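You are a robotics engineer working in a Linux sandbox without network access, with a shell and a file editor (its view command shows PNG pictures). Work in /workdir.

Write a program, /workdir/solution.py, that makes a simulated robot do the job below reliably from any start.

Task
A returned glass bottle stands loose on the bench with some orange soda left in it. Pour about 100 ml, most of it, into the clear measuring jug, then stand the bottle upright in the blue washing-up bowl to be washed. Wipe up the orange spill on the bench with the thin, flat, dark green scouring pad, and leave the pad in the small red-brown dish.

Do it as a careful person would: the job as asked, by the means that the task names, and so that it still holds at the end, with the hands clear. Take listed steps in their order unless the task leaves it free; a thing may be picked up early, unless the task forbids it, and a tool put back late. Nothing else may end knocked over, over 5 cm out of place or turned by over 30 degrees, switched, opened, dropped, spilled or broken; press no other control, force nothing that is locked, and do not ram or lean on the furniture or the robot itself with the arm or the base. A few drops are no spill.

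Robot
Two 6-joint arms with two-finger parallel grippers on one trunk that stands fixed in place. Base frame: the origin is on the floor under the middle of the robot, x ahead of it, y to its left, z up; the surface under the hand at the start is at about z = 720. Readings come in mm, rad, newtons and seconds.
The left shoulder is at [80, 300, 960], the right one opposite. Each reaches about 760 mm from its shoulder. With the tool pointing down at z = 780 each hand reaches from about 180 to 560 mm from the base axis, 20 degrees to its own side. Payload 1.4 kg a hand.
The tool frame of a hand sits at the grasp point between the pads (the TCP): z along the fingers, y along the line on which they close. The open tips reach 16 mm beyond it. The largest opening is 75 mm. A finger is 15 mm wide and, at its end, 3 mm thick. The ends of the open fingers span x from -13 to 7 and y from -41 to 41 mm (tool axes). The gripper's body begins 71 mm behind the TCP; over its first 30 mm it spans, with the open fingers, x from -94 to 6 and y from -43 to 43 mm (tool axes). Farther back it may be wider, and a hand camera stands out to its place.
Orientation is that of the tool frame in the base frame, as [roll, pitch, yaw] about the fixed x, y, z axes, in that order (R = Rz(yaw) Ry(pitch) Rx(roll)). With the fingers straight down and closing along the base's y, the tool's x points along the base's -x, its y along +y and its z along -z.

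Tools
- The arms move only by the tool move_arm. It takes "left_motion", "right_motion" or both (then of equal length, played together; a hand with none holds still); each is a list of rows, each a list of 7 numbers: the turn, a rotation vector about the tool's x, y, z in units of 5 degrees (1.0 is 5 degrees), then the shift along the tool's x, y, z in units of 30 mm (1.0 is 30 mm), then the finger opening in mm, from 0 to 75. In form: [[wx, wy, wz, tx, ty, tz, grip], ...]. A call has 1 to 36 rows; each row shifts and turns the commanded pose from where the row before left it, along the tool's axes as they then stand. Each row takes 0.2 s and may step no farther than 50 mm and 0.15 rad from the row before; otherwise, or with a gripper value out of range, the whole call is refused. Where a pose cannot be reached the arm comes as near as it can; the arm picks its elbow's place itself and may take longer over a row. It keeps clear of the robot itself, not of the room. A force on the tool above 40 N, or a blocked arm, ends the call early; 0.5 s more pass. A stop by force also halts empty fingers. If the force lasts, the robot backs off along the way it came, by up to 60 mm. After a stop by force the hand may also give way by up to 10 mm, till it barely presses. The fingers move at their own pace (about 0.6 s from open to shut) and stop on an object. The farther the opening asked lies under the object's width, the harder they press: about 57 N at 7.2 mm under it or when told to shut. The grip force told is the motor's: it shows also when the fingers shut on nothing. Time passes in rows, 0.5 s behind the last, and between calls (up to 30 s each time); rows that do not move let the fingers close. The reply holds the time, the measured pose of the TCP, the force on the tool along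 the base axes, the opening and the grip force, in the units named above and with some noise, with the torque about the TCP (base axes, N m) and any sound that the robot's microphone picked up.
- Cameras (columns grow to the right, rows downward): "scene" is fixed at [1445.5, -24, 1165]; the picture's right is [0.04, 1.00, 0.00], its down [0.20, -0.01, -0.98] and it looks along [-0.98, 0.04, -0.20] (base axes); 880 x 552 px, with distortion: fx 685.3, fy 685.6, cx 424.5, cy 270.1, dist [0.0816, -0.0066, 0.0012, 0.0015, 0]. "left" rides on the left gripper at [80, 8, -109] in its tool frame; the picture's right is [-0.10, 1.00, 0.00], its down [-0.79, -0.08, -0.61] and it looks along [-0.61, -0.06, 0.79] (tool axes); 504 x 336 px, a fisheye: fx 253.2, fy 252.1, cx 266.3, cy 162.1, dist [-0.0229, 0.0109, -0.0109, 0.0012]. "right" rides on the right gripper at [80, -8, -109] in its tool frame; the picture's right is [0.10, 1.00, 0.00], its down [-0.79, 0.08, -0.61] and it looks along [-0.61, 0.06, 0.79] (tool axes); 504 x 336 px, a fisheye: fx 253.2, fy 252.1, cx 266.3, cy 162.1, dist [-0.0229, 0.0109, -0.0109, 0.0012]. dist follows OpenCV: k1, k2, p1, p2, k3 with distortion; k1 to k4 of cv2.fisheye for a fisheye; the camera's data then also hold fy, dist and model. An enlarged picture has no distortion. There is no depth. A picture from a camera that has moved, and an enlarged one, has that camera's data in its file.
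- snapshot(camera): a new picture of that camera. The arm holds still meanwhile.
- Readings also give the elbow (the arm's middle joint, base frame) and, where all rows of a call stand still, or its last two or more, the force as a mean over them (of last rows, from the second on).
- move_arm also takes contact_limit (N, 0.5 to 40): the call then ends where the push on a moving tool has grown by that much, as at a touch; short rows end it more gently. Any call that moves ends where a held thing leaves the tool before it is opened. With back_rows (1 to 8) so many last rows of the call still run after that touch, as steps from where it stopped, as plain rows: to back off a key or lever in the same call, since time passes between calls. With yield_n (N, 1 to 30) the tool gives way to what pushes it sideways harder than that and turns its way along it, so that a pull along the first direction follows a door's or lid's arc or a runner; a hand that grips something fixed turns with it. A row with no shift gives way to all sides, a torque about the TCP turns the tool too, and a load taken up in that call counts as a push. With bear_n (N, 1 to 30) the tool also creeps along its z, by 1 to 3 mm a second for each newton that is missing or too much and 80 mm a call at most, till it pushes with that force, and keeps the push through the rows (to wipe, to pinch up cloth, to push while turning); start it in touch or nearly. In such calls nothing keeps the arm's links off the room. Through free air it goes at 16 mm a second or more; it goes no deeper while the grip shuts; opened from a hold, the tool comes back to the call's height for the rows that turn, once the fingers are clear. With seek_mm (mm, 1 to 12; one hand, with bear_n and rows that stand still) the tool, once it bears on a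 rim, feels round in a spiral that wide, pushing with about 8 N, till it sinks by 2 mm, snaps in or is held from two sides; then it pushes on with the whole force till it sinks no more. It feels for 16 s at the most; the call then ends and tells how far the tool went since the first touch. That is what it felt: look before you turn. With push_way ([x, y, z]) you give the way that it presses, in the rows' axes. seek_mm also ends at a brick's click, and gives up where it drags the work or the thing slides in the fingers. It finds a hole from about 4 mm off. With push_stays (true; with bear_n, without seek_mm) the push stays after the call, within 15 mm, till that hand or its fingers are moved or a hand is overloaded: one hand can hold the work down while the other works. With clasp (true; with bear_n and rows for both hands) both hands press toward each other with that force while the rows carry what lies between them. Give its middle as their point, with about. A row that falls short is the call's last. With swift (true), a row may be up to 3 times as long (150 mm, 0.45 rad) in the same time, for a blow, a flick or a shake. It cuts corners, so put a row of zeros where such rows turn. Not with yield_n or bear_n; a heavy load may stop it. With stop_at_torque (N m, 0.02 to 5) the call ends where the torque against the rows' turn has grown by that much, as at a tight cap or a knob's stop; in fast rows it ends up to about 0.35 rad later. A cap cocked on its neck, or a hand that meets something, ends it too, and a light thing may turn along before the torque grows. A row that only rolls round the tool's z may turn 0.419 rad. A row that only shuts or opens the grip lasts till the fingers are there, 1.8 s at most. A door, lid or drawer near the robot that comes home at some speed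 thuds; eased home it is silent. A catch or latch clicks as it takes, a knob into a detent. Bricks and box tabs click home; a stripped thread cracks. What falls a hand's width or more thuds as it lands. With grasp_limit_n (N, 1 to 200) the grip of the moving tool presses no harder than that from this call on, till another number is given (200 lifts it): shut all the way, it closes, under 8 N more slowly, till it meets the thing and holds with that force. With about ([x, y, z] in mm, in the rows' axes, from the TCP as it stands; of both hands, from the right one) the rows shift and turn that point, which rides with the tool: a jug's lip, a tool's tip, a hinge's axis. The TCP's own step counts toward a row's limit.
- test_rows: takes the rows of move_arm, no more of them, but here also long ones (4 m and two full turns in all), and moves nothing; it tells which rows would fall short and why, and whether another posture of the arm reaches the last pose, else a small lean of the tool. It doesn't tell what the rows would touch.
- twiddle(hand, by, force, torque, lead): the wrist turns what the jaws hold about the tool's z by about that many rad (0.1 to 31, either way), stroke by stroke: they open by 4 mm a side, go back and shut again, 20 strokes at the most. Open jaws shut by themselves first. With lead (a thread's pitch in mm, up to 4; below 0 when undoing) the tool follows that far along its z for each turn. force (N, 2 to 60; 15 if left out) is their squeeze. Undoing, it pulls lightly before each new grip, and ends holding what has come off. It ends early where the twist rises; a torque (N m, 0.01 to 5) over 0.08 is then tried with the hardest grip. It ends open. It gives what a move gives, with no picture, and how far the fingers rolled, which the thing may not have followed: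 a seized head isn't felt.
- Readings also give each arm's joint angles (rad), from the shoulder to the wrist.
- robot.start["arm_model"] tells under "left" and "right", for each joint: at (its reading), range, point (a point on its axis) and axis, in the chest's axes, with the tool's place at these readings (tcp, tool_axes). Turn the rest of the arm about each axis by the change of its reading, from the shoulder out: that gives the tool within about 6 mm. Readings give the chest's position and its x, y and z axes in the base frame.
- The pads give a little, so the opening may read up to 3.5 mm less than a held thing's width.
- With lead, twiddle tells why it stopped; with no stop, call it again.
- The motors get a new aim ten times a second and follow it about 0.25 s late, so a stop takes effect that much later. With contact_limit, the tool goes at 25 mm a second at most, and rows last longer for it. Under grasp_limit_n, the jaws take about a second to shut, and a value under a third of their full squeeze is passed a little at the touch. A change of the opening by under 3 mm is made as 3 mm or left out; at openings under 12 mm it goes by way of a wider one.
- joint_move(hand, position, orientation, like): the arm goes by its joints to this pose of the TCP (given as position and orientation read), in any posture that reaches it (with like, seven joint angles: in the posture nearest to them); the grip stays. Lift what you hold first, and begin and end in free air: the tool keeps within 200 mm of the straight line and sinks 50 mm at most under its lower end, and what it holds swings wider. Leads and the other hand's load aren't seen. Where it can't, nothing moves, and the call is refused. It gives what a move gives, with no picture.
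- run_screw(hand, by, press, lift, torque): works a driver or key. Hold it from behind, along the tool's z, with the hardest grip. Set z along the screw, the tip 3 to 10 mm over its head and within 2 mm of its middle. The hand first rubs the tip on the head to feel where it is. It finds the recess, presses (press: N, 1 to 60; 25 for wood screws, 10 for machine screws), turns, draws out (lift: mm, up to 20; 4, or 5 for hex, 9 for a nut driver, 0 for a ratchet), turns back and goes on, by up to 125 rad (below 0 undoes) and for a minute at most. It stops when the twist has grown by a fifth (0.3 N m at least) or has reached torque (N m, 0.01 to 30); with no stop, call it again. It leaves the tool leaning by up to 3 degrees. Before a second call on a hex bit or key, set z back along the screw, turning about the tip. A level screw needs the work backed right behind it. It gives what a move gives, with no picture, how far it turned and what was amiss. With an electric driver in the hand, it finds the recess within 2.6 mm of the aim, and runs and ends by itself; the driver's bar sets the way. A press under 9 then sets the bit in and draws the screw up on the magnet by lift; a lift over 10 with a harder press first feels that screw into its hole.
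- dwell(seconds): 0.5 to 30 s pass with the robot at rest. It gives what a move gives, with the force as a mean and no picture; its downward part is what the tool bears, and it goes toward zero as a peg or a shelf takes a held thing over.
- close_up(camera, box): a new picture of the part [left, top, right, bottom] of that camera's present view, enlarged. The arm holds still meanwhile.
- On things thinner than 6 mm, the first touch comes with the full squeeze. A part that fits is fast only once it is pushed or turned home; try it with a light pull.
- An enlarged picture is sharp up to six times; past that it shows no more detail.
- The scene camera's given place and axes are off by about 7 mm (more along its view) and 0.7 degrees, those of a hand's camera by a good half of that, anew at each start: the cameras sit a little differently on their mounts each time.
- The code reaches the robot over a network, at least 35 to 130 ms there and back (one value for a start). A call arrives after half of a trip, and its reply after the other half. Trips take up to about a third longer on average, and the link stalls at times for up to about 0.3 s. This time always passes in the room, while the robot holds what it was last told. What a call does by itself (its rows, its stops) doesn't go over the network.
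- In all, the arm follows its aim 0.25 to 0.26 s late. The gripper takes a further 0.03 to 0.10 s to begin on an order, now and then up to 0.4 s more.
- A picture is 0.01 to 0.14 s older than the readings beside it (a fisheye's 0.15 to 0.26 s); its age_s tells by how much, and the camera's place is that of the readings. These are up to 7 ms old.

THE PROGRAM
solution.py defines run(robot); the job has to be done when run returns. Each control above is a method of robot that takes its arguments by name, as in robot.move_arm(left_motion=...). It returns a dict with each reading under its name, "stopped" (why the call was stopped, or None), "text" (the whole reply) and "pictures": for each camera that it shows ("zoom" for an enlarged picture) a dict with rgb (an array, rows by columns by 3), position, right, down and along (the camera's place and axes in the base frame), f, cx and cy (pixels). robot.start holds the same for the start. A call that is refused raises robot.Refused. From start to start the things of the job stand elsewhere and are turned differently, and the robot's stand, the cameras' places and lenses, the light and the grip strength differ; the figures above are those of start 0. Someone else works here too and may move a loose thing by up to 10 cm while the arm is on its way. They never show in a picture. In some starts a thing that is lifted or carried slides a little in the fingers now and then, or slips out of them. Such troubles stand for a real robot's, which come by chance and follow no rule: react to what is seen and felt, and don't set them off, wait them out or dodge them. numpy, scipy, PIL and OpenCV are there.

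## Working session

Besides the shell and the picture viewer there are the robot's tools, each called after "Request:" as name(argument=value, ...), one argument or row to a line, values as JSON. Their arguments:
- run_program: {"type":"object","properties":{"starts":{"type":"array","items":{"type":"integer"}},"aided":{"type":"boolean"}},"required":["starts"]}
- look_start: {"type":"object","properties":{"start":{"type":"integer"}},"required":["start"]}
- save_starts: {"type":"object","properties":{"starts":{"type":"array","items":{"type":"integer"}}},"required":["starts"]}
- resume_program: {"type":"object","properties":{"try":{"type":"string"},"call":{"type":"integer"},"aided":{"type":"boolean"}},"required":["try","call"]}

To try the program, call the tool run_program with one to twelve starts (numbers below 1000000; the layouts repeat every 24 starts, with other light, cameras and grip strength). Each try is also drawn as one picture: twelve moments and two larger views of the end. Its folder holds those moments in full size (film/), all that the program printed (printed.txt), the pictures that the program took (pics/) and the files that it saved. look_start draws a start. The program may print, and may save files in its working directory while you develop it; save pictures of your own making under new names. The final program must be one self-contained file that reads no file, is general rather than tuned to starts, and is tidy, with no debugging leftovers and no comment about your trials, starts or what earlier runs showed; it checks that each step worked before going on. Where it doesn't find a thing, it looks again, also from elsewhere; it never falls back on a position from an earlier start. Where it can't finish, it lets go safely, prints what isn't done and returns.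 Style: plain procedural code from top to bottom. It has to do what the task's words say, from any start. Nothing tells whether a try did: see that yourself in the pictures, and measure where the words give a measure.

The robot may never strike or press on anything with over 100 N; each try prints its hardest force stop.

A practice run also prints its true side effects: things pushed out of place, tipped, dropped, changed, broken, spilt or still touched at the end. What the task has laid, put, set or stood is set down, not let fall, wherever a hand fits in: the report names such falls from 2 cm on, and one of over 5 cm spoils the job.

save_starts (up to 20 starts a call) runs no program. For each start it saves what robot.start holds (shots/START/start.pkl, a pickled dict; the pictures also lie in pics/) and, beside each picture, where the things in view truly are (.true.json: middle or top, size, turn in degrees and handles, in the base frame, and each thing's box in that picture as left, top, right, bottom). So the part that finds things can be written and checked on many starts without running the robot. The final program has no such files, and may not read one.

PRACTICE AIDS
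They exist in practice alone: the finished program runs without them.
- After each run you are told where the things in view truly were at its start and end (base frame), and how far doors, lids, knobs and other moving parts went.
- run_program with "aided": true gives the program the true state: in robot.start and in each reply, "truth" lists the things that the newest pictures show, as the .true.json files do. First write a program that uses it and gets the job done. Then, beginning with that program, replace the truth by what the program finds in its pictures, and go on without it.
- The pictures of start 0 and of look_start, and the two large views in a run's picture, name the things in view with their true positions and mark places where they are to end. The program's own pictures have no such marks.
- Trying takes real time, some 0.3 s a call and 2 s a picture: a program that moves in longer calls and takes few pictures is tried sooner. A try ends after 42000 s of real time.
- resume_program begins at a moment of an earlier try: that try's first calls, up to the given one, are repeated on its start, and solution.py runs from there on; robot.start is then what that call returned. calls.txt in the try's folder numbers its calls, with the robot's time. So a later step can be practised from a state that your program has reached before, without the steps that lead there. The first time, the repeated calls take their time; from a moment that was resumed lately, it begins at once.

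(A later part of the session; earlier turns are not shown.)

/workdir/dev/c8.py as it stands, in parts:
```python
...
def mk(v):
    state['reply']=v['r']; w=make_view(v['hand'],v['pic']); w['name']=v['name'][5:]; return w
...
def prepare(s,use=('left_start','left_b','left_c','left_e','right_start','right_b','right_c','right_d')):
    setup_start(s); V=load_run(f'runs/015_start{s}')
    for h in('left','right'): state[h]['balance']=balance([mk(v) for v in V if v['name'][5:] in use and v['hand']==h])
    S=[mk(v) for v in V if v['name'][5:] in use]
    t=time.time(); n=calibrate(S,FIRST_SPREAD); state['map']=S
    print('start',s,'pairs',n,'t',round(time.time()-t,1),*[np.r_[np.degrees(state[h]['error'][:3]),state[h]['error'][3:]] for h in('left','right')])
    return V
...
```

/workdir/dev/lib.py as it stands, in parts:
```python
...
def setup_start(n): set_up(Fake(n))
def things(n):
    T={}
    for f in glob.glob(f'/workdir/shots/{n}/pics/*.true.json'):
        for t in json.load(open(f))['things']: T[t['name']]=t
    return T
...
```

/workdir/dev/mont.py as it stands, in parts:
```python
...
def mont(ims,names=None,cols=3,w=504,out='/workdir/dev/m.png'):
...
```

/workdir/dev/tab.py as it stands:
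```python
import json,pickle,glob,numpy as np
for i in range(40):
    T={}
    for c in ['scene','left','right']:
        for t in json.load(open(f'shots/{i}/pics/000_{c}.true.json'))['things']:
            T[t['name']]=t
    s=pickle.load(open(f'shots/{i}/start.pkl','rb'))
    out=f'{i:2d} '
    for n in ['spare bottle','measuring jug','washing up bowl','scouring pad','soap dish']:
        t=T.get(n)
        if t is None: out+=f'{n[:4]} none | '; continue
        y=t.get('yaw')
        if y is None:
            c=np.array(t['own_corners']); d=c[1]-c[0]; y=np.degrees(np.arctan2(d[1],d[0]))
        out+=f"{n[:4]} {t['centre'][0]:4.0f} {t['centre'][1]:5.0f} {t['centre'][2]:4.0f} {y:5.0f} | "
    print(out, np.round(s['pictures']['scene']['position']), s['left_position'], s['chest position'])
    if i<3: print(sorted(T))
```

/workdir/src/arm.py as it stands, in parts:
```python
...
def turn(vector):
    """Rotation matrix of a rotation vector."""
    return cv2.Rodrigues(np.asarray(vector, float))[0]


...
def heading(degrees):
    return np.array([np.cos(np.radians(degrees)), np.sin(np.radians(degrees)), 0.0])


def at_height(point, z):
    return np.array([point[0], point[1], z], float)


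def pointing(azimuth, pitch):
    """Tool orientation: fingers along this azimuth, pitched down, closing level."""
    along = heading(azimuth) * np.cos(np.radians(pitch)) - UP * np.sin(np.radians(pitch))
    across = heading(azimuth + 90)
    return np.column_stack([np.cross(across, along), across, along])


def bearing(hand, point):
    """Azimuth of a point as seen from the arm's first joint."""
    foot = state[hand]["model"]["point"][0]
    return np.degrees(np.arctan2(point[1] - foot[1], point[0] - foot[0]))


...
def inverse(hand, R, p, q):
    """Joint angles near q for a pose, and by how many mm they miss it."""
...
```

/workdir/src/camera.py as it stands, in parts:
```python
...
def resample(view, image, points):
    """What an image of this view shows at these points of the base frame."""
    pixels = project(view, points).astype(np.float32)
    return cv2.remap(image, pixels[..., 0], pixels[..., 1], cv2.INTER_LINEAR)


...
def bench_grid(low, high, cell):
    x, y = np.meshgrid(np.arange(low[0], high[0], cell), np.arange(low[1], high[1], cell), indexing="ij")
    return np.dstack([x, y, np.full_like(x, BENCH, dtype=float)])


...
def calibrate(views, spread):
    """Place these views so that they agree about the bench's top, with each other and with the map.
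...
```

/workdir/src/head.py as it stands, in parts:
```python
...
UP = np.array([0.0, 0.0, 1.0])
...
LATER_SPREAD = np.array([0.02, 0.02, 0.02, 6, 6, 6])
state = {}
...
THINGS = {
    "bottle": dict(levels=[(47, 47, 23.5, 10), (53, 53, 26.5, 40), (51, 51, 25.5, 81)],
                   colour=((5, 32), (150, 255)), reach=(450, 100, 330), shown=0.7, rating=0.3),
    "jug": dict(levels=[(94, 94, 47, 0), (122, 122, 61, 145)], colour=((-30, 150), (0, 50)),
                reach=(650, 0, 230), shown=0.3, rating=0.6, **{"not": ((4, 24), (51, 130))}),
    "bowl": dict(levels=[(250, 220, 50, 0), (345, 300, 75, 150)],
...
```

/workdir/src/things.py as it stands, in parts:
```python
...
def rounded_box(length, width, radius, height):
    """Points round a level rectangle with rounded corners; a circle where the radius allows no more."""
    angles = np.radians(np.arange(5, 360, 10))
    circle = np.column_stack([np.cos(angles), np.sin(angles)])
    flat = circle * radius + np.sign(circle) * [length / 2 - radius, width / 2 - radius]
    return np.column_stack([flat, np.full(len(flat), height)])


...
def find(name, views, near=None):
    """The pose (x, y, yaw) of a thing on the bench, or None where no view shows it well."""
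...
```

```bash
cd /workdir; ls runs; ls runs/013_start21 | head -100; cat dev/mont.py; python3 dev/tab.py | head -30
```

```text
003_start21
004_start21
005_start21
006_start21
007_start21
008_start1
009_start21
010_start21
011_start21
012_start21
013_start21
014_start21
015_start0
015_start1
015_start14
015_start23
015_start3
015_start8
016_start0
calls.txt
dev.txt
film
film.png
pics
printed.txt
solution.py
v001_zscene_before.pkl
v002_left_before.pkl
v003_zleft_before.pkl
v004_right_before.pkl
v005_zright_before.pkl
v006_right_80.pkl
v007_left_80.pkl
v008_zscene_80.pkl
v009_left_81.pkl
v010_zright_81.pkl
v011_left_82.pkl
v012_zright_82.pkl
v013_left_83.pkl
v014_zright_83.pkl
v015_left_84.pkl
v016_zright_84.pkl
v017_zscene_84.pkl
v018_left_85.pkl
v019_zright_85.pkl
v020_left_86.pkl
v021_zright_86.pkl
v022_left_87.pkl
v023_zright_87.pkl
v024_left_88.pkl
v025_zright_88.pkl
v026_zscene_88.pkl
v027_left_89.pkl
v028_zright_89.pkl
v029_left_90.pkl
v030_zright_90.pkl
v031_left_91.pkl
v032_zright_91.pkl
v033_left_92.pkl
v034_zright_92.pkl
v035_zscene_92.pkl
v036_left_93.pkl
v037_zright_93.pkl
v038_left_94.pkl
v039_zright_94.pkl
v040_left_95.pkl
v041_zright_95.pkl
v042_left_96.pkl
v043_zright_96.pkl
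v044_zscene_96.pkl
v045_left_97.pkl
v046_zright_97.pkl
v047_left_98.pkl
v048_zright_98.pkl
v049_left_99.pkl
v050_zright_99.pkl
v051_left_after.pkl
v052_zleft_after.pkl
v053_zright_after.pkl
v054_zscene_after.pkl
v055_zscene_after.pkl
import sys,pickle,glob,cv2,numpy as np,os
def load(f):
    if f.endswith('.pkl'):
        r=pickle.load(open(f,'rb')); p=list(r['pictures'].values())[0] if 'pictures' in r else r
        return np.ascontiguousarray(p['rgb'][...,::-1])
    return cv2.imread(f)
def mont(ims,names=None,cols=3,w=504,out='/workdir/dev/m.png'):
    rows=[]
    ims=[cv2.resize(i,(w,int(i.shape[0]*w/i.shape[1])),interpolation=cv2.INTER_AREA if i.shape[1]>w else cv2.INTER_CUBIC) for i in ims]
    if names:
        for i,n in zip(ims,names): cv2.putText(i,n,(4,14),0,0.45,(0,255,255),1)
    for k in range(0,len(ims),cols):
        rr=ims[k:k+cols]; h=max(i.shape[0] for i in rr)
        row=np.zeros((h,w*cols,3),np.uint8)
        for n,i in enumerate(rr): row[:i.shape[0],n*w:n*w+w]=i
        rows.append(row)
    cv2.imwrite(out,np.vstack(rows))
if __name__=='__main__':
    cols,w=int(sys.argv[1]),int(sys.argv[2]); fs=sys.argv[3:]
    mont([load(f) for f in fs],[os.path.basename(os.path.dirname(f))[-10:]+'/'+os.path.basename(f)[:-4] for f in fs],cols,w)
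 0 spar  519   163  834   -36 | meas  675   -39  792   -45 | wash  771   205  795   -45 | scou  654  -210  723  -143 | soap  460  -299  735   141 |  [1446.  -24. 1165.] [397.6, 303.0, 885.7] [0.0, 0.0, 959.9]
['clean bottle', 'clean bottle crate', 'marble opener', 'measuring jug', 'scouring pad', 'soap dish', 'spare bottle', 'washing up bowl']
 1 spar  474   231  834   -23 | meas  710    67  792   -45 | wash  806   311  795   -45 | scou  689  -104  723  -143 | soap  409  -170  735    61 |  [1403.  267. 1332.] [305.7, 298.8, 884.5] [-0.1, -0.0, 959.9]
['clean bottle', 'clean bottle crate', 'marble opener', 'measuring jug', 'scouring pad', 'soap dish', 'spare bottle', 'washing up bowl']
 2 spar  494   117  834  -132 | meas  676   -73  792    43 | wash  806   170  795   -45 | scou  689  -245  723  -143 | soap  408  -301  735   146 |  [1126.  654. 1312.] [397.3, 300.4, 884.8] [-0.0, -0.2, 959.9]
['clean bottle', 'clean bottle crate', 'marble opener', 'measuring jug', 'scouring pad', 'soap dish', 'spare bottle', 'washing up bowl']
 3 spar  401    91  834    43 | meas  591   -40  792   148 | wash  771   205  795   -45 | scou  654  -210  723  -143 | soap  470  -327  735    93 |  [1764.  353. 1380.] [397.6, 297.8, 885.2] [0.1, 0.1, 960.0]
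 4 spar  544   131  834    78 | meas  617   -28  792    41 | wash  771   205  795   -45 | scou  654  -210  723  -143 | soap  404  -296  735    38 |  [1440.   43. 1152.] [397.0, 299.4, 884.7] [-0.1, -0.1, 960.0]
 5 spar  438   140  834    35 | meas  615   -25  792   133 | wash  771   205  795   -45 | scou  654  -210  723  -143 | soap  337  -232  735    -7 |  [1350.  -98. 1324.] [397.6, 299.6, 885.2] [0.1, 0.0, 959.8]
 6 spar  542    50  834  -151 | meas  675   -39  792   -45 | wash  771   205  795   -45 | scou  654  -210  723  -143 | soap  432  -340  735    -2 |  [1462.  -24. 1275.] [397.5, 299.5, 884.9] [-0.0, 0.0, 960.2]
 7 spar  481   165  834    82 | meas  662     3  792   135 | wash  806   240  795   -45 | scou  689  -175  723  -143 | soap  460  -249  735  -168 |  [1446.  127. 1294.] [398.0, 297.1, 885.1] [-0.0, 0.0, 959.9]
 8 spar  474   156  834  -161 | meas  710    -3  792   -45 | wash  806   240  795   -45 | scou  689  -175  723  -143 | soap  471  -253  735   104 |  [1427.  196. 1335.] [397.6, 299.8, 885.3] [0.0, -0.1, 960.1]
 9 spar  552   125  834  -159 | meas  627   -19  792  -136 | wash  771   205  795   -45 | scou  654  -210  723  -143 | soap  443  -346  735    -3 |  [1405.  228. 1372.] [397.8, 300.1, 884.3] [-0.0, -0.0, 960.1]
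10 spar  513   159  834  -176 | meas  710    -3  792   -45 | wash  806   240  795   -45 | scou  689  -175  723  -143 | soap  542  -290  735  -119 |  [1803.  136. 1452.] [394.0, 297.4, 890.3] [-0.0, -0.0, 960.1]
11 spar  575   128  834   149 | meas  673    -8  792  -135 | wash  806   240  795   -45 | scou  689  -175  723  -143 | soap  509  -320  735    58 |  [1498.   69. 1269.] [397.2, 299.6, 884.9] [0.0, 0.1, 960.1]
12 spar  477   124  834    48 | meas  620   -31  792  -116 | wash  771   205  795   -45 | scou  654  -210  723  -143 | soap  358  -291  735   -53 |  [1405.  106. 1244.] [397.6, 301.5, 884.8] [0.1, -0.1, 960.0]
13 spar  503   153  834  -135 | meas  628   -23  792   134 | wash  771   205  795   -45 | scou  654  -210  723  -143 | soap  426  -297  735   134 |  [1390.  -83. 1266.] [398.2, 302.9, 885.2] [-0.1, -0.1, 960.0]
14 spar  572   119  834   150 | meas  665   -11  792  -129 | wash  806   240  795   -45 | scou  689  -175  723  -143 | soap  445  -231  735   158 |  [1443.  -15. 1239.] [397.8, 300.0, 886.0] [-0.0, -0.1, 959.9]
15 spar  536    51  834    57 | meas  675   -39  792   -45 | wash  771   205  795   -45 | scou  654  -210  723  -143 | soap  318  -239  735   -63 |  [ 235. 1267. 1229.] [397.9, 302.5, 884.9] [-0.1, -0.0, 960.1]
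16 spar  557   100  834    10 | meas  627   -40  792    46 | wash  771   205  795   -45 | scou  654  -210  723  -143 | soap  442  -310  735   129 |  [1425.  -32. 1250.] [394.3, 302.8, 887.1] [-0.1, 0.0, 959.9]
17 spar  462    29  834   106 | meas  675   -39  792   -45 | wash  771   205  795   -45 | scou  654  -210  723  -143 | soap  430  -362  735   -65 |  [1485.   -8. 1183.] [396.8, 300.7, 886.0] [0.2, -0.1, 960.3]
18 spar  518    73  834   -25 | meas  710    -3  792   -45 | wash  806   240  795   -45 | scou  689  -175  723  -143 | soap  395  -210  735   -55 |  [1761.   32. 1406.] [397.2, 298.5, 885.6] [0.1, -0.0, 960.1]
19 spar  538   190  834  -144 | meas  710    67  792   -45 | wash  806   311  795   -45 | scou  689  -104  723  -143 | soap  415  -177  735   145 |  [1470.  244. 1220.] [396.7, 302.7, 884.5] [-0.2, -0.2, 960.1]
20 spar  525   128  834   117 | meas  710   -74  792   -45 | wash  806   170  795   -45 | scou  689  -245  723  -143 | soap  408  -302  735   111 |  [1412.  -35. 1324.] [396.0, 298.1, 885.1] [-0.1, 0.0, 959.9]
21 spar  424   119  834    91 | meas  710    -3  792   -45 | wash  806   240  795   -45 | scou  689  -175  723  -143 | soap  426  -258  735   109 |  [1425.  132. 1310.] [397.4, 297.5, 886.1] [-0.1, 0.1, 959.9]
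22 spar  474    26  834   143 | meas  618   -31  792   139 | wash  771   205  795   -45 | scou  654  -210  723  -143 | soap  490  -269  735   135 |  [1414.   -2. 1272.] [398.2, 301.4, 885.5] [-0.1, 0.1, 960.0]
23 spar  563   -18  834   -52 | meas  710   -74  792   -45 | wash  806   170  795   -45 | scou  689  -245  723  -143 | soap  356  -267  735   138 |  [1393. -170. 1273.] [397.7, 300.6, 884.6] [-0.2, 0.1, 960.0]
24 spar  519   163  834   -36 | meas  675   -39  792   -45 | wash  771   205  795   -45 | scou  654  -210  723  -143 | soap  460  -299  735   141 |  [1407.  205. 1262.] [397.7, 300.3, 885.9] [0.1, -0.1, 960.0]
25 spar  474   231  834   -23 | meas  710    67  792   -45 | wash  806   311  795   -45 | scou  689  -104  723  -143 | soap  409  -170  735    61 |  [1781.  274. 1310.] [305.2, 302.1, 885.5] [-0.1, 0.0, 959.9]
26 spar  494   117  834  -132 | meas  676   -73  792    43 | wash  806   170  795   -45 | scou  689  -245  723  -143 | soap  408  -301  735   146 |  [1007.  728. 1352.] [397.5, 299.8, 885.0] [0.0, -0.1, 960.0]Exception ignored on flushing sys.stdout:
BrokenPipeError: [Errno 32] Broken pipe
```

View /workdir/start0/pics/000_scene.png

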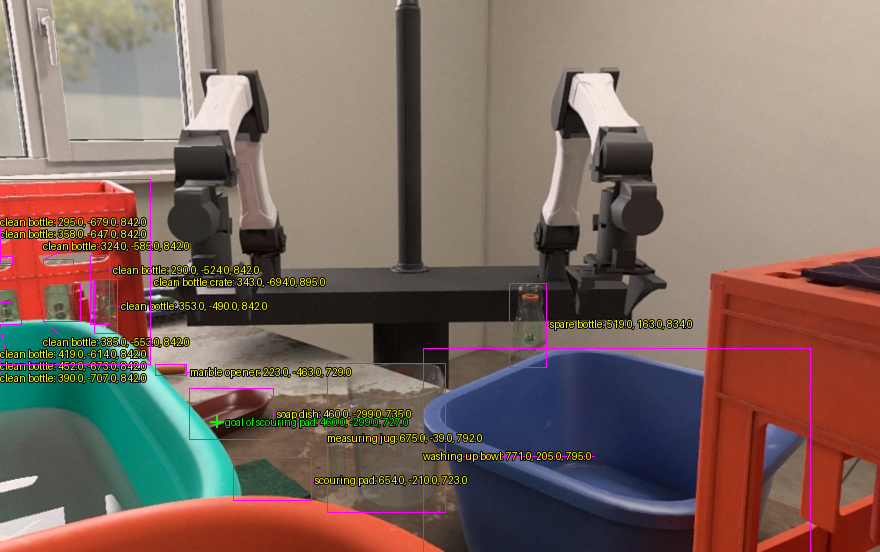

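```bash
cd /workdir; d=runs/013_start21; python3 dev/mont.py 4 380 $d/v005*.pkl $d/v023*.pkl $d/v028*.pkl $d/v030*.pkl $d/v032*.pkl $d/v034*.pkl $d/v037*.pkl $d/v039*.pkl $d/v041*.pkl $d/v043*.pkl $d/v046*.pkl $d/v053*.pkl
```

```text
(no output)
```

View /workdir/dev/m.png

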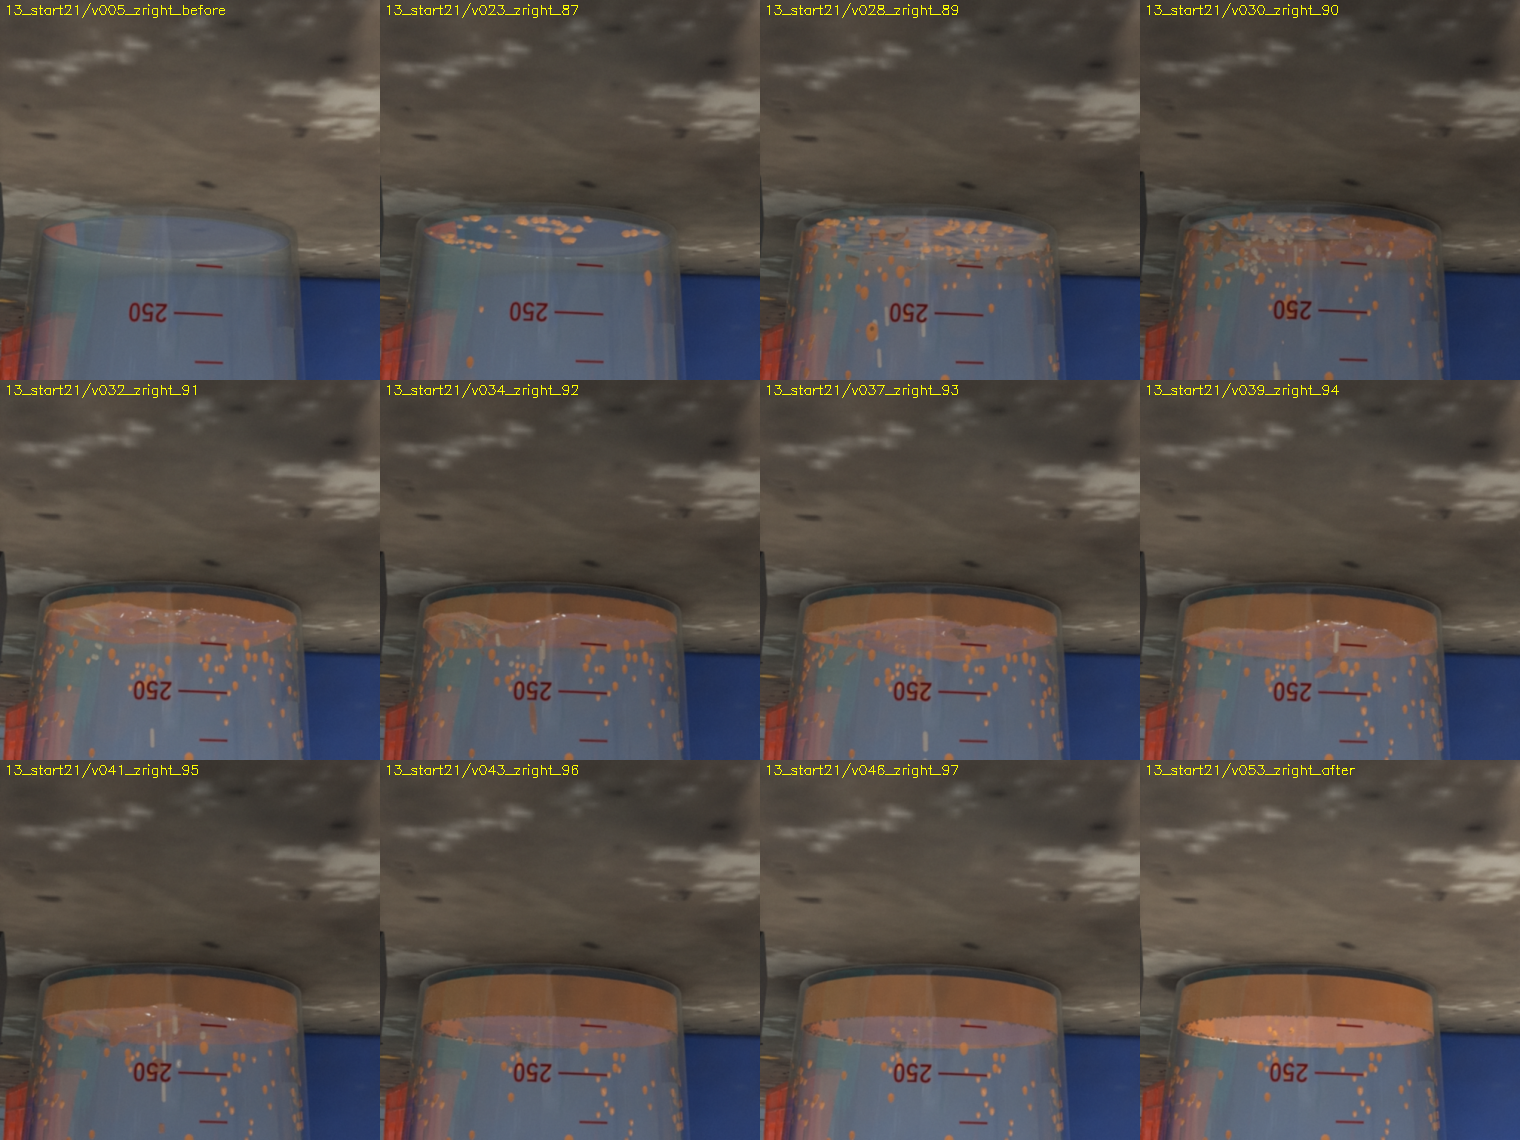

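```bash
cd /workdir; d=runs/013_start21; python3 dev/mont.py 2 760 $d/v001*.pkl $d/v054*.pkl $d/v002*.pkl $d/v007*.pkl; cat dev/c8.py
```

```text
exec(open('/workdir/dev/lib.py').read()); exec(open('/workdir/src/things.py').read())
import time
def mk(v):
    state['reply']=v['r']; w=make_view(v['hand'],v['pic']); w['name']=v['name'][5:]; return w
def balance(views):
    px=np.vstack([v['rgb'][coloured(v,(4,24),(40,140))] for v in views]).astype(float)
    c=np.median(px,0); g=BENCH_COLOUR/c; return g/g.max()
def true_pose(T,n):
    t=T[{'bottle':'spare bottle','jug':'measuring jug','bowl':'washing up bowl','pad':'scouring pad','dish':'soap dish'}[n]]
    return np.r_[jug_axis(t)[:2],0] if n=='jug' else np.r_[688.25-689+t['centre'][0],1.5+t['centre'][1],37] if n=='pad' else np.r_[t['centre'][:2],t['yaw'] if n!='bottle' else 0]
def prepare(s,use=('left_start','left_b','left_c','left_e','right_start','right_b','right_c','right_d')):
    setup_start(s); V=load_run(f'runs/015_start{s}')
    for h in('left','right'): state[h]['balance']=balance([mk(v) for v in V if v['name'][5:] in use and v['hand']==h])
    S=[mk(v) for v in V if v['name'][5:] in use]
    t=time.time(); n=calibrate(S,FIRST_SPREAD); state['map']=S
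    print('start',s,'pairs',n,'t',round(time.time()-t,1),*[np.r_[np.degrees(state[h]['error'][:3]),state[h]['error'][3:]] for h in('left','right')])
    return V
if __name__=='__main__':
  for s in map(int,sys.argv[1:]):
    V=prepare(s); T=things(s)
    for v in V:
        w=mk(v); n=calibrate([w],LATER_SPREAD); out=[]
        for name in THINGS:
            state['ratings']=[]; p=find(name,[w])
            if p is not None:
                e=p-true_pose(T,name); e[2]=(e[2]+90)%180-90
                out.append(f"{name} {e[0]:.0f},{e[1]:.0f}"+(f",{e[2]:.0f}d" if name in('pad','dish','bowl') else '')+f" r{max(r[2] for r in state['ratings']):.2f}")
        print(f"  {w['name']:11s} {n}",' | '.join(out))
```

View /workdir/dev/m.png

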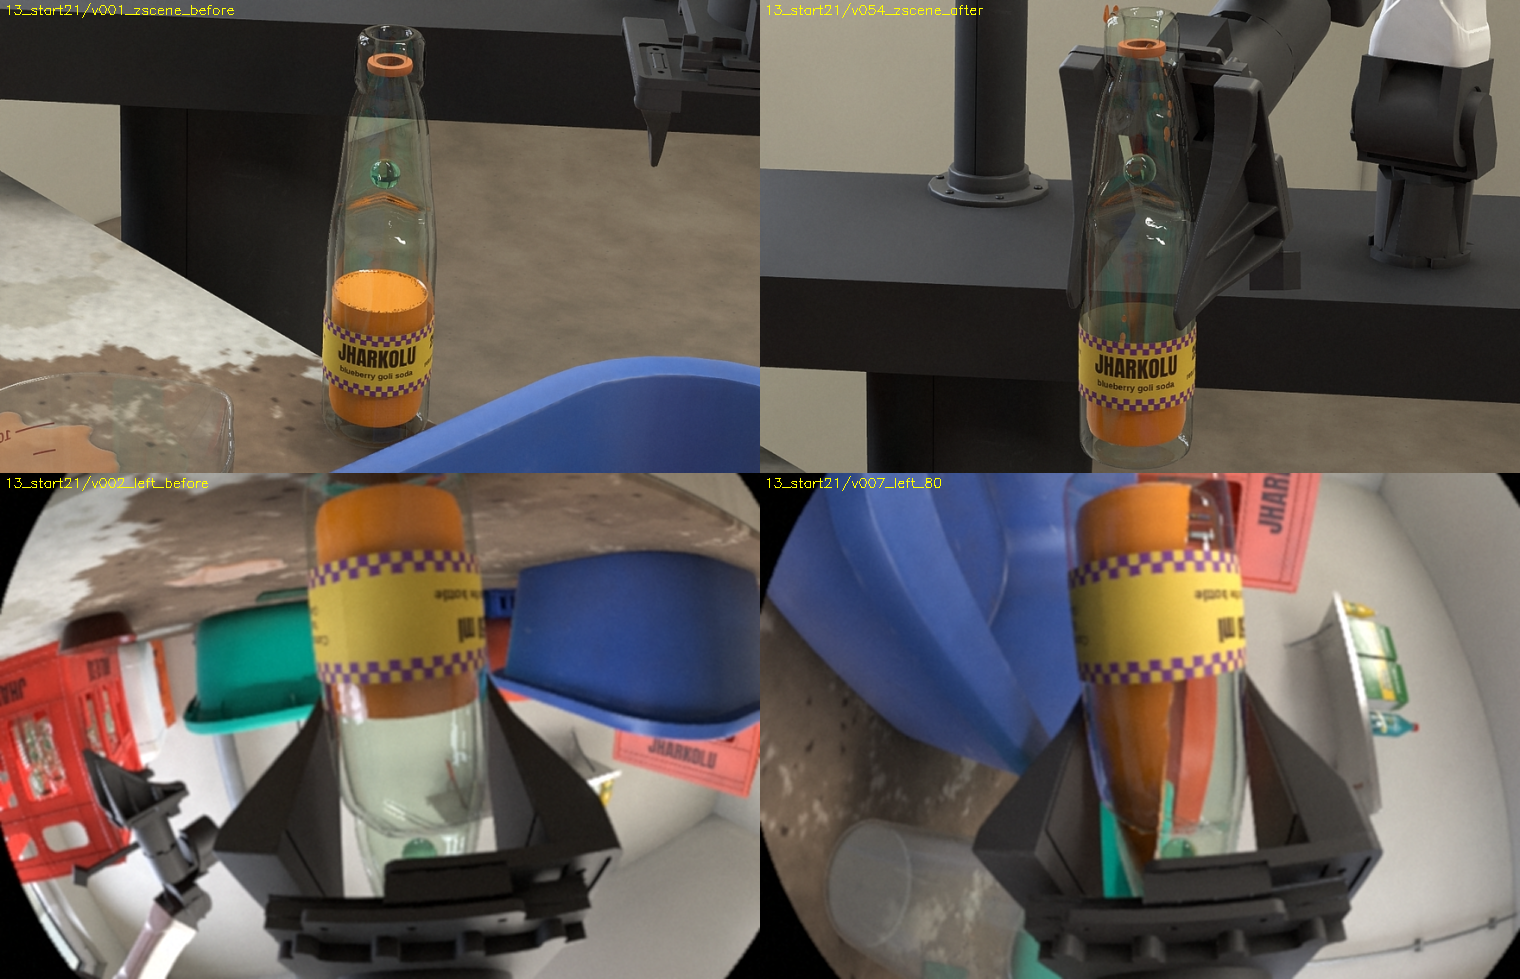

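```bash
cd /workdir; d=runs/013_start21; python3 dev/mont.py 2 700 $d/v006*.pkl $d/v055*.pkl $d/v045*.pkl $d/v044*.pkl; ls runs/015_start0 runs/012_start21 | head -70
```

```text
runs/012_start21:
calls.txt
dev.txt
film
film.png
pics
printed.txt
solution.py
v001_left.pkl

runs/015_start0:
calls.txt
dev.txt
film
film.png
pics
printed.txt
solution.py
v001_left_start.pkl
v002_right_start.pkl
v003_left_a.pkl
v004_left_b.pkl
v005_left_c.pkl
v006_left_d.pkl
v007_left_e.pkl
v008_left_f.pkl
v009_left_g.pkl
v010_left_h.pkl
v011_left_i.pkl
v012_right_a.pkl
v013_right_b.pkl
v014_right_c.pkl
v015_right_d.pkl
v016_right_e.pkl
v017_right_f.pkl
v018_right_g.pkl
v019_right_h.pkl
v020_right_i.pkl
```

View /workdir/dev/m.png

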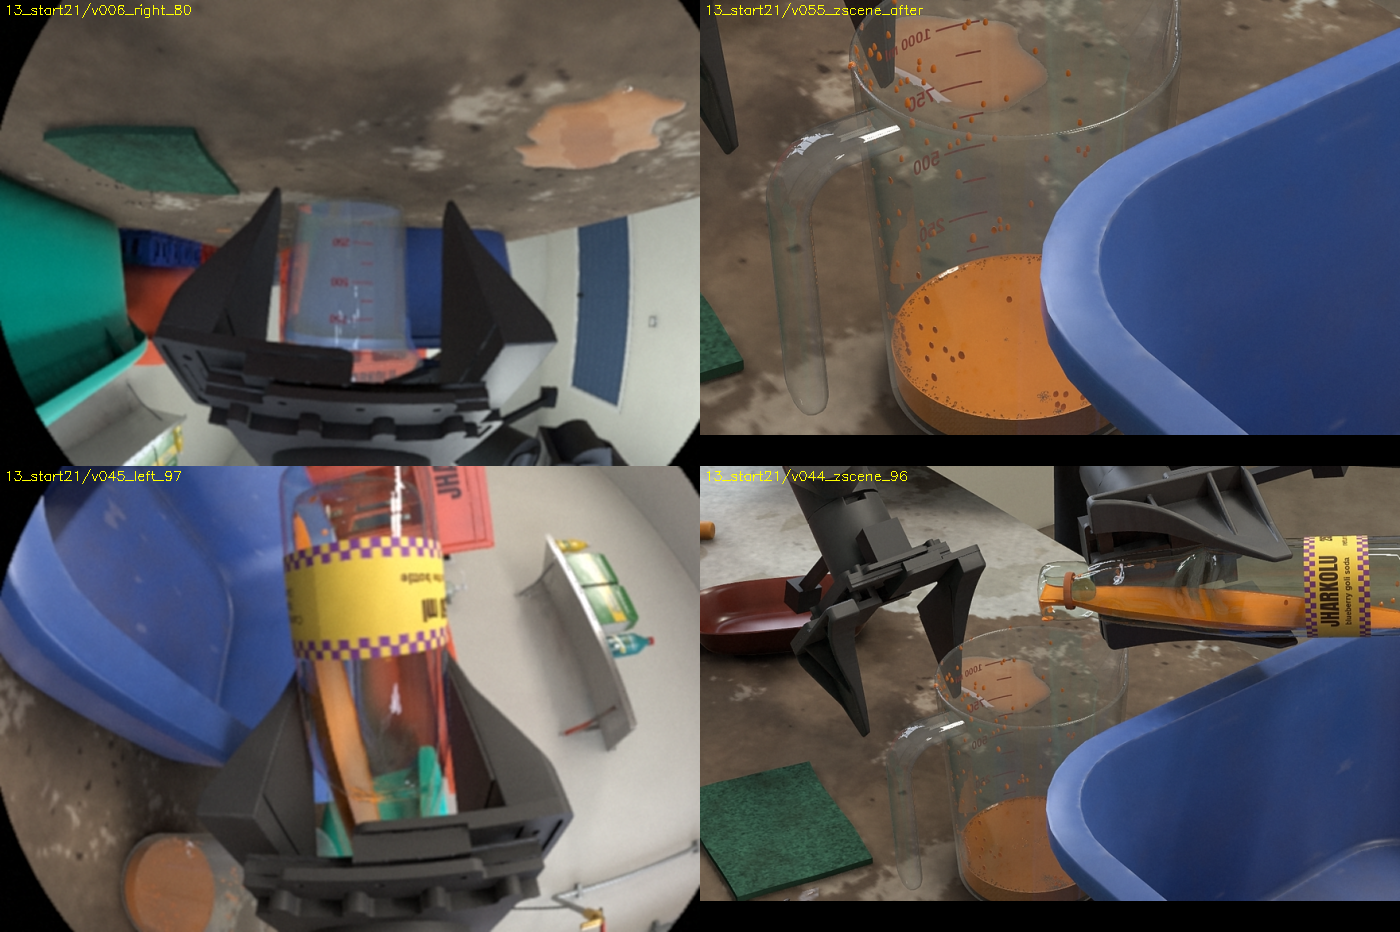

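```bash
cd /workdir
cat > dev/k1.py <<'E'
exec(open('/workdir/dev/lib.py').read())
def ik(hand,R,p):
    m=state[hand]['model']; q=m['at'].copy(); q[0]+=np.radians(bearing(hand,p))*np.sign(m['axis'][0][2])
    q,miss=inverse(hand,R,np.array(p,float),q); return q,miss
setup_start(0)
print(state['left']['model']['range'].T, state['left']['model']['axis'])
print('bowl placement')
for c in [(771,205),(806,170),(806,240),(806,311),(880,170),(880,330)]:
    c=np.array([*c,720.]); az=bearing('left',c); f=heading(az)
    for pitch in (35,42,50):
        out=[]
        for back,z in [(200,1090),(130,1090),(90,1090),(60,1090),(60,914),(30,914),(0,914)]:
            q,miss=ik('left',pointing(az,pitch),at_height(c-back*f,z)); out.append(f'{q[2]:.2f}/{q[3]:.2f}'+('!%d'%miss if miss>1 else ''))
        print(c[:2],pitch,*out)
print('bottle')
for b in [(401,91),(424,119),(474,231),(462,29),(575,128),(563,-18),(340,150),(330,250),(650,50)]:
    b=np.array([*b,720.]); az=bearing('left',b); f=heading(az); out=[]
    for pitch,back,z in [(55,90,1010),(40,70,932),(25,85,840),(22,0,812),(30,0,1000),(42,80,950),(42,0,910),(42,0,1090)]:
        q,miss=ik('left',pointing(az,pitch),at_height(b-back*f,z)); out.append(f'{q[2]:.2f}/{q[3]:.2f}'+('!%d'%miss if miss>1 else ''))
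    print(b[:2],*out)
E
python3 dev/k1.py
```

```text
[[-2.6 -1.5  0.3 -1.5  0.  -2.1]
 [ 3.   2.1  3.1  1.5  3.1  2.1]] [[ 0.  0. -1.]
 [-0.  1.  0.]
 [-0.  1.  0.]
 [-0.  1.  0.]
 [ 1.  0.  0.]
 [-0. -0.  1.]]
bowl placement
[771. 205.] 35 1.30/0.58 0.76/0.76 0.30/0.92!11 0.30/0.85!31 0.96/0.27 0.50/0.49 0.30/0.53!20
[771. 205.] 42 1.04/0.83 0.30/1.10!9 0.30/1.00!34 0.30/0.93!54 0.55/0.63 0.30/0.70!18 0.30/0.63!41
[771. 205.] 50 0.58/1.20 0.30/1.18!36 0.30/1.09!61 0.30/1.02!80 0.30/0.87!20 0.30/0.80!43 0.30/0.73!66
[806. 170.] 35 1.04/0.65 0.30/0.92!11 0.30/0.82!38 0.30/0.75!58 0.30/0.58!4 0.30/0.51!28 0.30/0.44!53
[806. 170.] 42 0.65/0.98 0.30/1.00!34 0.30/0.90!60 0.30/0.83!80 0.30/0.67!25 0.30/0.61!49 0.30/0.54!73
[806. 170.] 50 0.30/1.25!18 0.30/1.09!61 0.30/1.54!197 0.30/1.54!226 0.30/0.78!51 0.30/0.71!74 0.30/0.65!97
[806. 240.] 35 1.11/0.63 0.30/0.95!6 0.30/0.84!32 0.30/0.77!52 0.46/0.51 0.30/0.53!21 0.30/0.46!45
[806. 240.] 42 0.77/0.93 0.30/1.02!29 0.30/0.93!54 0.30/0.85!74 0.30/0.69!19 0.30/0.63!42 0.30/0.56!66
[806. 240.] 50 0.30/1.28!12 0.30/1.11!55 0.30/1.54!189 0.30/1.54!218 0.30/0.80!44 0.30/0.73!67 0.30/0.67!90
[806. 311.] 35 1.12/0.63 0.30/0.95!4 0.30/0.85!30 0.30/0.78!50 0.53/0.48 0.30/0.53!19 0.30/0.47!44
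[806. 311.] 42 0.79/0.92 0.30/1.03!27 0.30/0.93!53 0.30/0.86!73 0.30/0.70!17 0.30/0.63!40 0.30/0.57!64
[806. 311.] 50 0.30/1.28!11 0.30/1.11!54 0.30/1.02!79 0.30/1.54!215 0.30/0.80!42 0.30/0.74!65 0.30/0.67!88
[880. 170.] 35 0.30/0.92!13 0.30/0.74!60 0.30/0.65!88 0.30/0.58!110 0.30/0.42!64 0.30/0.36!89 0.30/0.30!114
[880. 170.] 42 0.30/0.99!36 0.30/0.83!82 0.30/0.73!110 0.30/0.67!131 0.30/0.52!83 0.30/0.46!108 0.30/0.40!133
[880. 170.] 50 0.30/1.08!63 0.30/1.54!229 0.30/1.54!268 0.30/1.54!297 0.30/0.62!107 0.30/0.56!131 0.30/0.51!156
[880. 330.] 35 0.30/0.94!7 0.30/0.77!53 0.30/0.67!81 0.30/0.60!103 0.30/0.44!56 0.30/0.38!81 0.30/0.32!106
[880. 330.] 42 0.30/1.02!30 0.30/0.85!76 0.30/0.76!103 0.30/0.69!124 0.30/0.54!76 0.30/0.48!100 0.30/0.42!125
[880. 330.] 50 0.30/1.10!57 0.30/1.54!220 0.30/1.54!258 0.30/1.54!287 0.30/0.64!100 0.30/0.58!124 0.30/0.52!148
bottle
[401.  91.] 1.99/0.78 2.49/0.09 3.00/-1.08 2.69/-1.24 2.25/0.04 2.43/0.24 2.27/-0.00 1.62/0.73
[424. 119.] 1.97/0.78 2.47/0.08 2.98/-1.08 2.67/-1.22 2.23/0.04 2.41/0.23 2.25/-0.00 1.60/0.73
[474. 231.] 1.93/0.77 2.43/0.06 2.92/-1.06 2.61/-1.19 2.18/0.03 2.37/0.21 2.19/0.00 1.55/0.73
[462.  29.] 1.70/0.76 2.20/0.03 2.66/-0.96 2.33/-1.01 1.93/0.03 2.15/0.17 1.91/0.06 1.25/0.77
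[575. 128.] 1.42/0.80 1.96/0.07 2.42/-0.85 2.06/-0.85 1.66/0.08 1.91/0.19 1.61/0.16 0.82/0.91
[563. -18.] 1.09/0.90 1.70/0.14 2.18/-0.73 1.79/-0.70 1.37/0.18 1.66/0.25 1.27/0.29 0.30/1.08!14
[340. 150.] 2.18/0.92 2.69/0.32 3.05/-0.29!46 3.02/-1.54!1 2.47/0.18 2.60/0.47 2.56/0.05 1.86/0.80
[330. 250.] 2.24/1.03 2.74/0.53 3.05/0.57!51 3.05/-1.54!32 2.55/0.32 2.65/0.66 2.68/0.15 1.94/0.87
[650.  50.] 0.60/1.10 1.44/0.23 1.96/-0.63 1.52/-0.55 1.02/0.31 1.40/0.34 0.84/0.48 0.30/0.97!43
```

```bash
cd /workdir; cat > dev/c16.py <<'E'
exec(open('/workdir/dev/c8.py').read().split("if __name__")[0])
ims=[];names=[]
for s in (0,8):
    V=prepare(s); T=things(s); t=T['washing up bowl']; print({k:t[k] for k in t if k not in('box',)})
    for v in V:
        if v['name'][5:] not in('left_e','left_d'): continue
        w=mk(v); calibrate([w],LATER_SPREAD); print(w['name'],w['position'],find('bowl',[w]))
        for z,lev in((870,1),(724,0)):
            g=bench_grid((-250,-250),(250,250),1.0); g[...,2]=0
            P=g@turn(UP*np.radians(t['yaw'])).T+at_height(t['centre'],z)
            im=resample(w,w['rgb'],P)[...,::-1].copy()
            im=np.clip(im*1.5,0,255).astype(np.uint8)
            o=rounded_box(*THINGS['bowl']['levels'][lev])[:,:2]+250
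            cv2.polylines(im,[o[:,::-1].astype(np.int32)],True,(0,255,0),1)
            ims.append(im); names.append(f"{s} {w['name']} z{z}")
mont(ims,names,4,400)
E
python3 dev/c16.py
```

```text
start 0 pairs 28 t 2.2 [ 1.1  1.9  0.4  1.9  4.7 -6. ] [-1.3  3.1 -0.2 -3.1  1.2 -3.6]
{'name': 'washing up bowl', 'centre': [771.0, 205.0, 795.0], 'size': [360.0, 320.0, 150.0], 'yaw': -45.0, 'tilt': 0, 'foot_top_z': [720.0, 870.0]}
left_d [ 345.5  282.9 1062.3] [768.3 199.  135. ]
left_e [ 408.7  199.  1063. ] [764.3 204.2 135.3]
start 8 pairs 26 t 1.9 [ 0.6  0.6 -0.1 -0.1  2.5  6.5] [ -2.    6.   -0.5  -4.7   0.4 -18.4]
{'name': 'washing up bowl', 'centre': [806.0, 240.0, 795.0], 'size': [360.0, 320.0, 150.0], 'yaw': -45.0, 'tilt': 0, 'foot_top_z': [720.0, 870.0]}
left_d [ 342.9  282.6 1070.3] [801.2 238.5 134.6]
left_e [ 402.8  197.7 1074.5] [797.  246.   57.6]
```

View /workdir/dev/m.png

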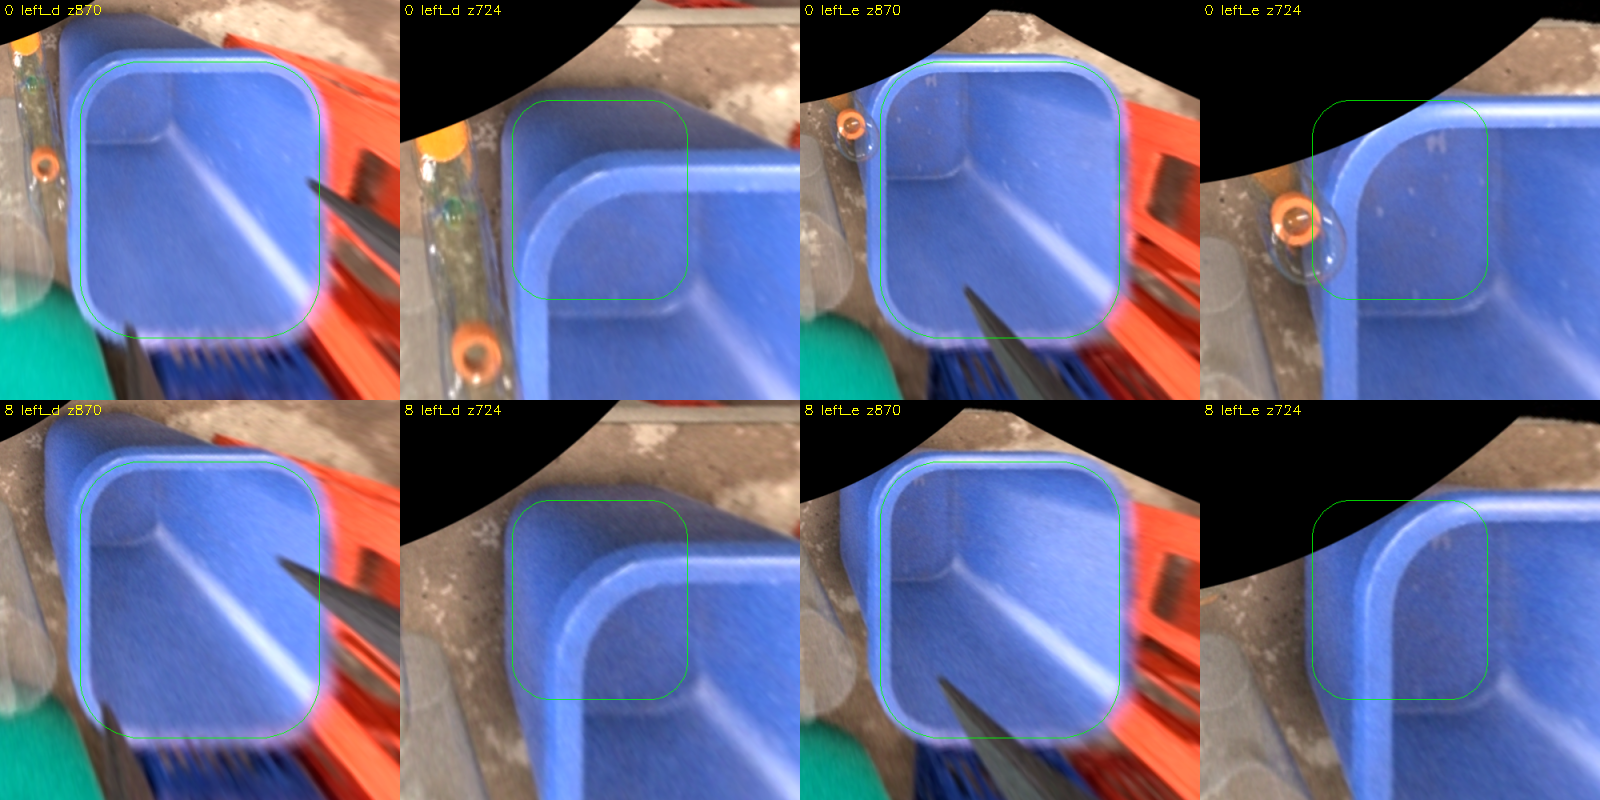

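```bash
cd /workdir
d=runs/016_start0; ls $d/v*; python3 dev/mont.py 3 500 $(ls $d/v*_right.pkl | tail -6 | head -3) $(ls $d/v*dab*.pkl $d/v*circle*.pkl | head -3)
```

```text
runs/016_start0/v001_left.pkl
runs/016_start0/v002_left.pkl
runs/016_start0/v003_left.pkl
runs/016_start0/v004_right.pkl
runs/016_start0/v005_right.pkl
runs/016_start0/v006_right.pkl
runs/016_start0/v007_right.pkl
runs/016_start0/v008_right.pkl
runs/016_start0/v009_zscene_press.pkl
runs/016_start0/v010_zscene_shut.pkl
runs/016_start0/v011_right.pkl
runs/016_start0/v012_right.pkl
runs/016_start0/v013_zscene_before.pkl
runs/016_start0/v014_zscene_dab.pkl
runs/016_start0/v015_right.pkl
runs/016_start0/v016_zscene_dab.pkl
runs/016_start0/v017_zscene_stroke.pkl
runs/016_start0/v018_right.pkl
runs/016_start0/v019_zscene_stroke.pkl
runs/016_start0/v020_zscene_circle.pkl
runs/016_start0/v021_right.pkl
runs/016_start0/v022_zscene_circle.pkl
```

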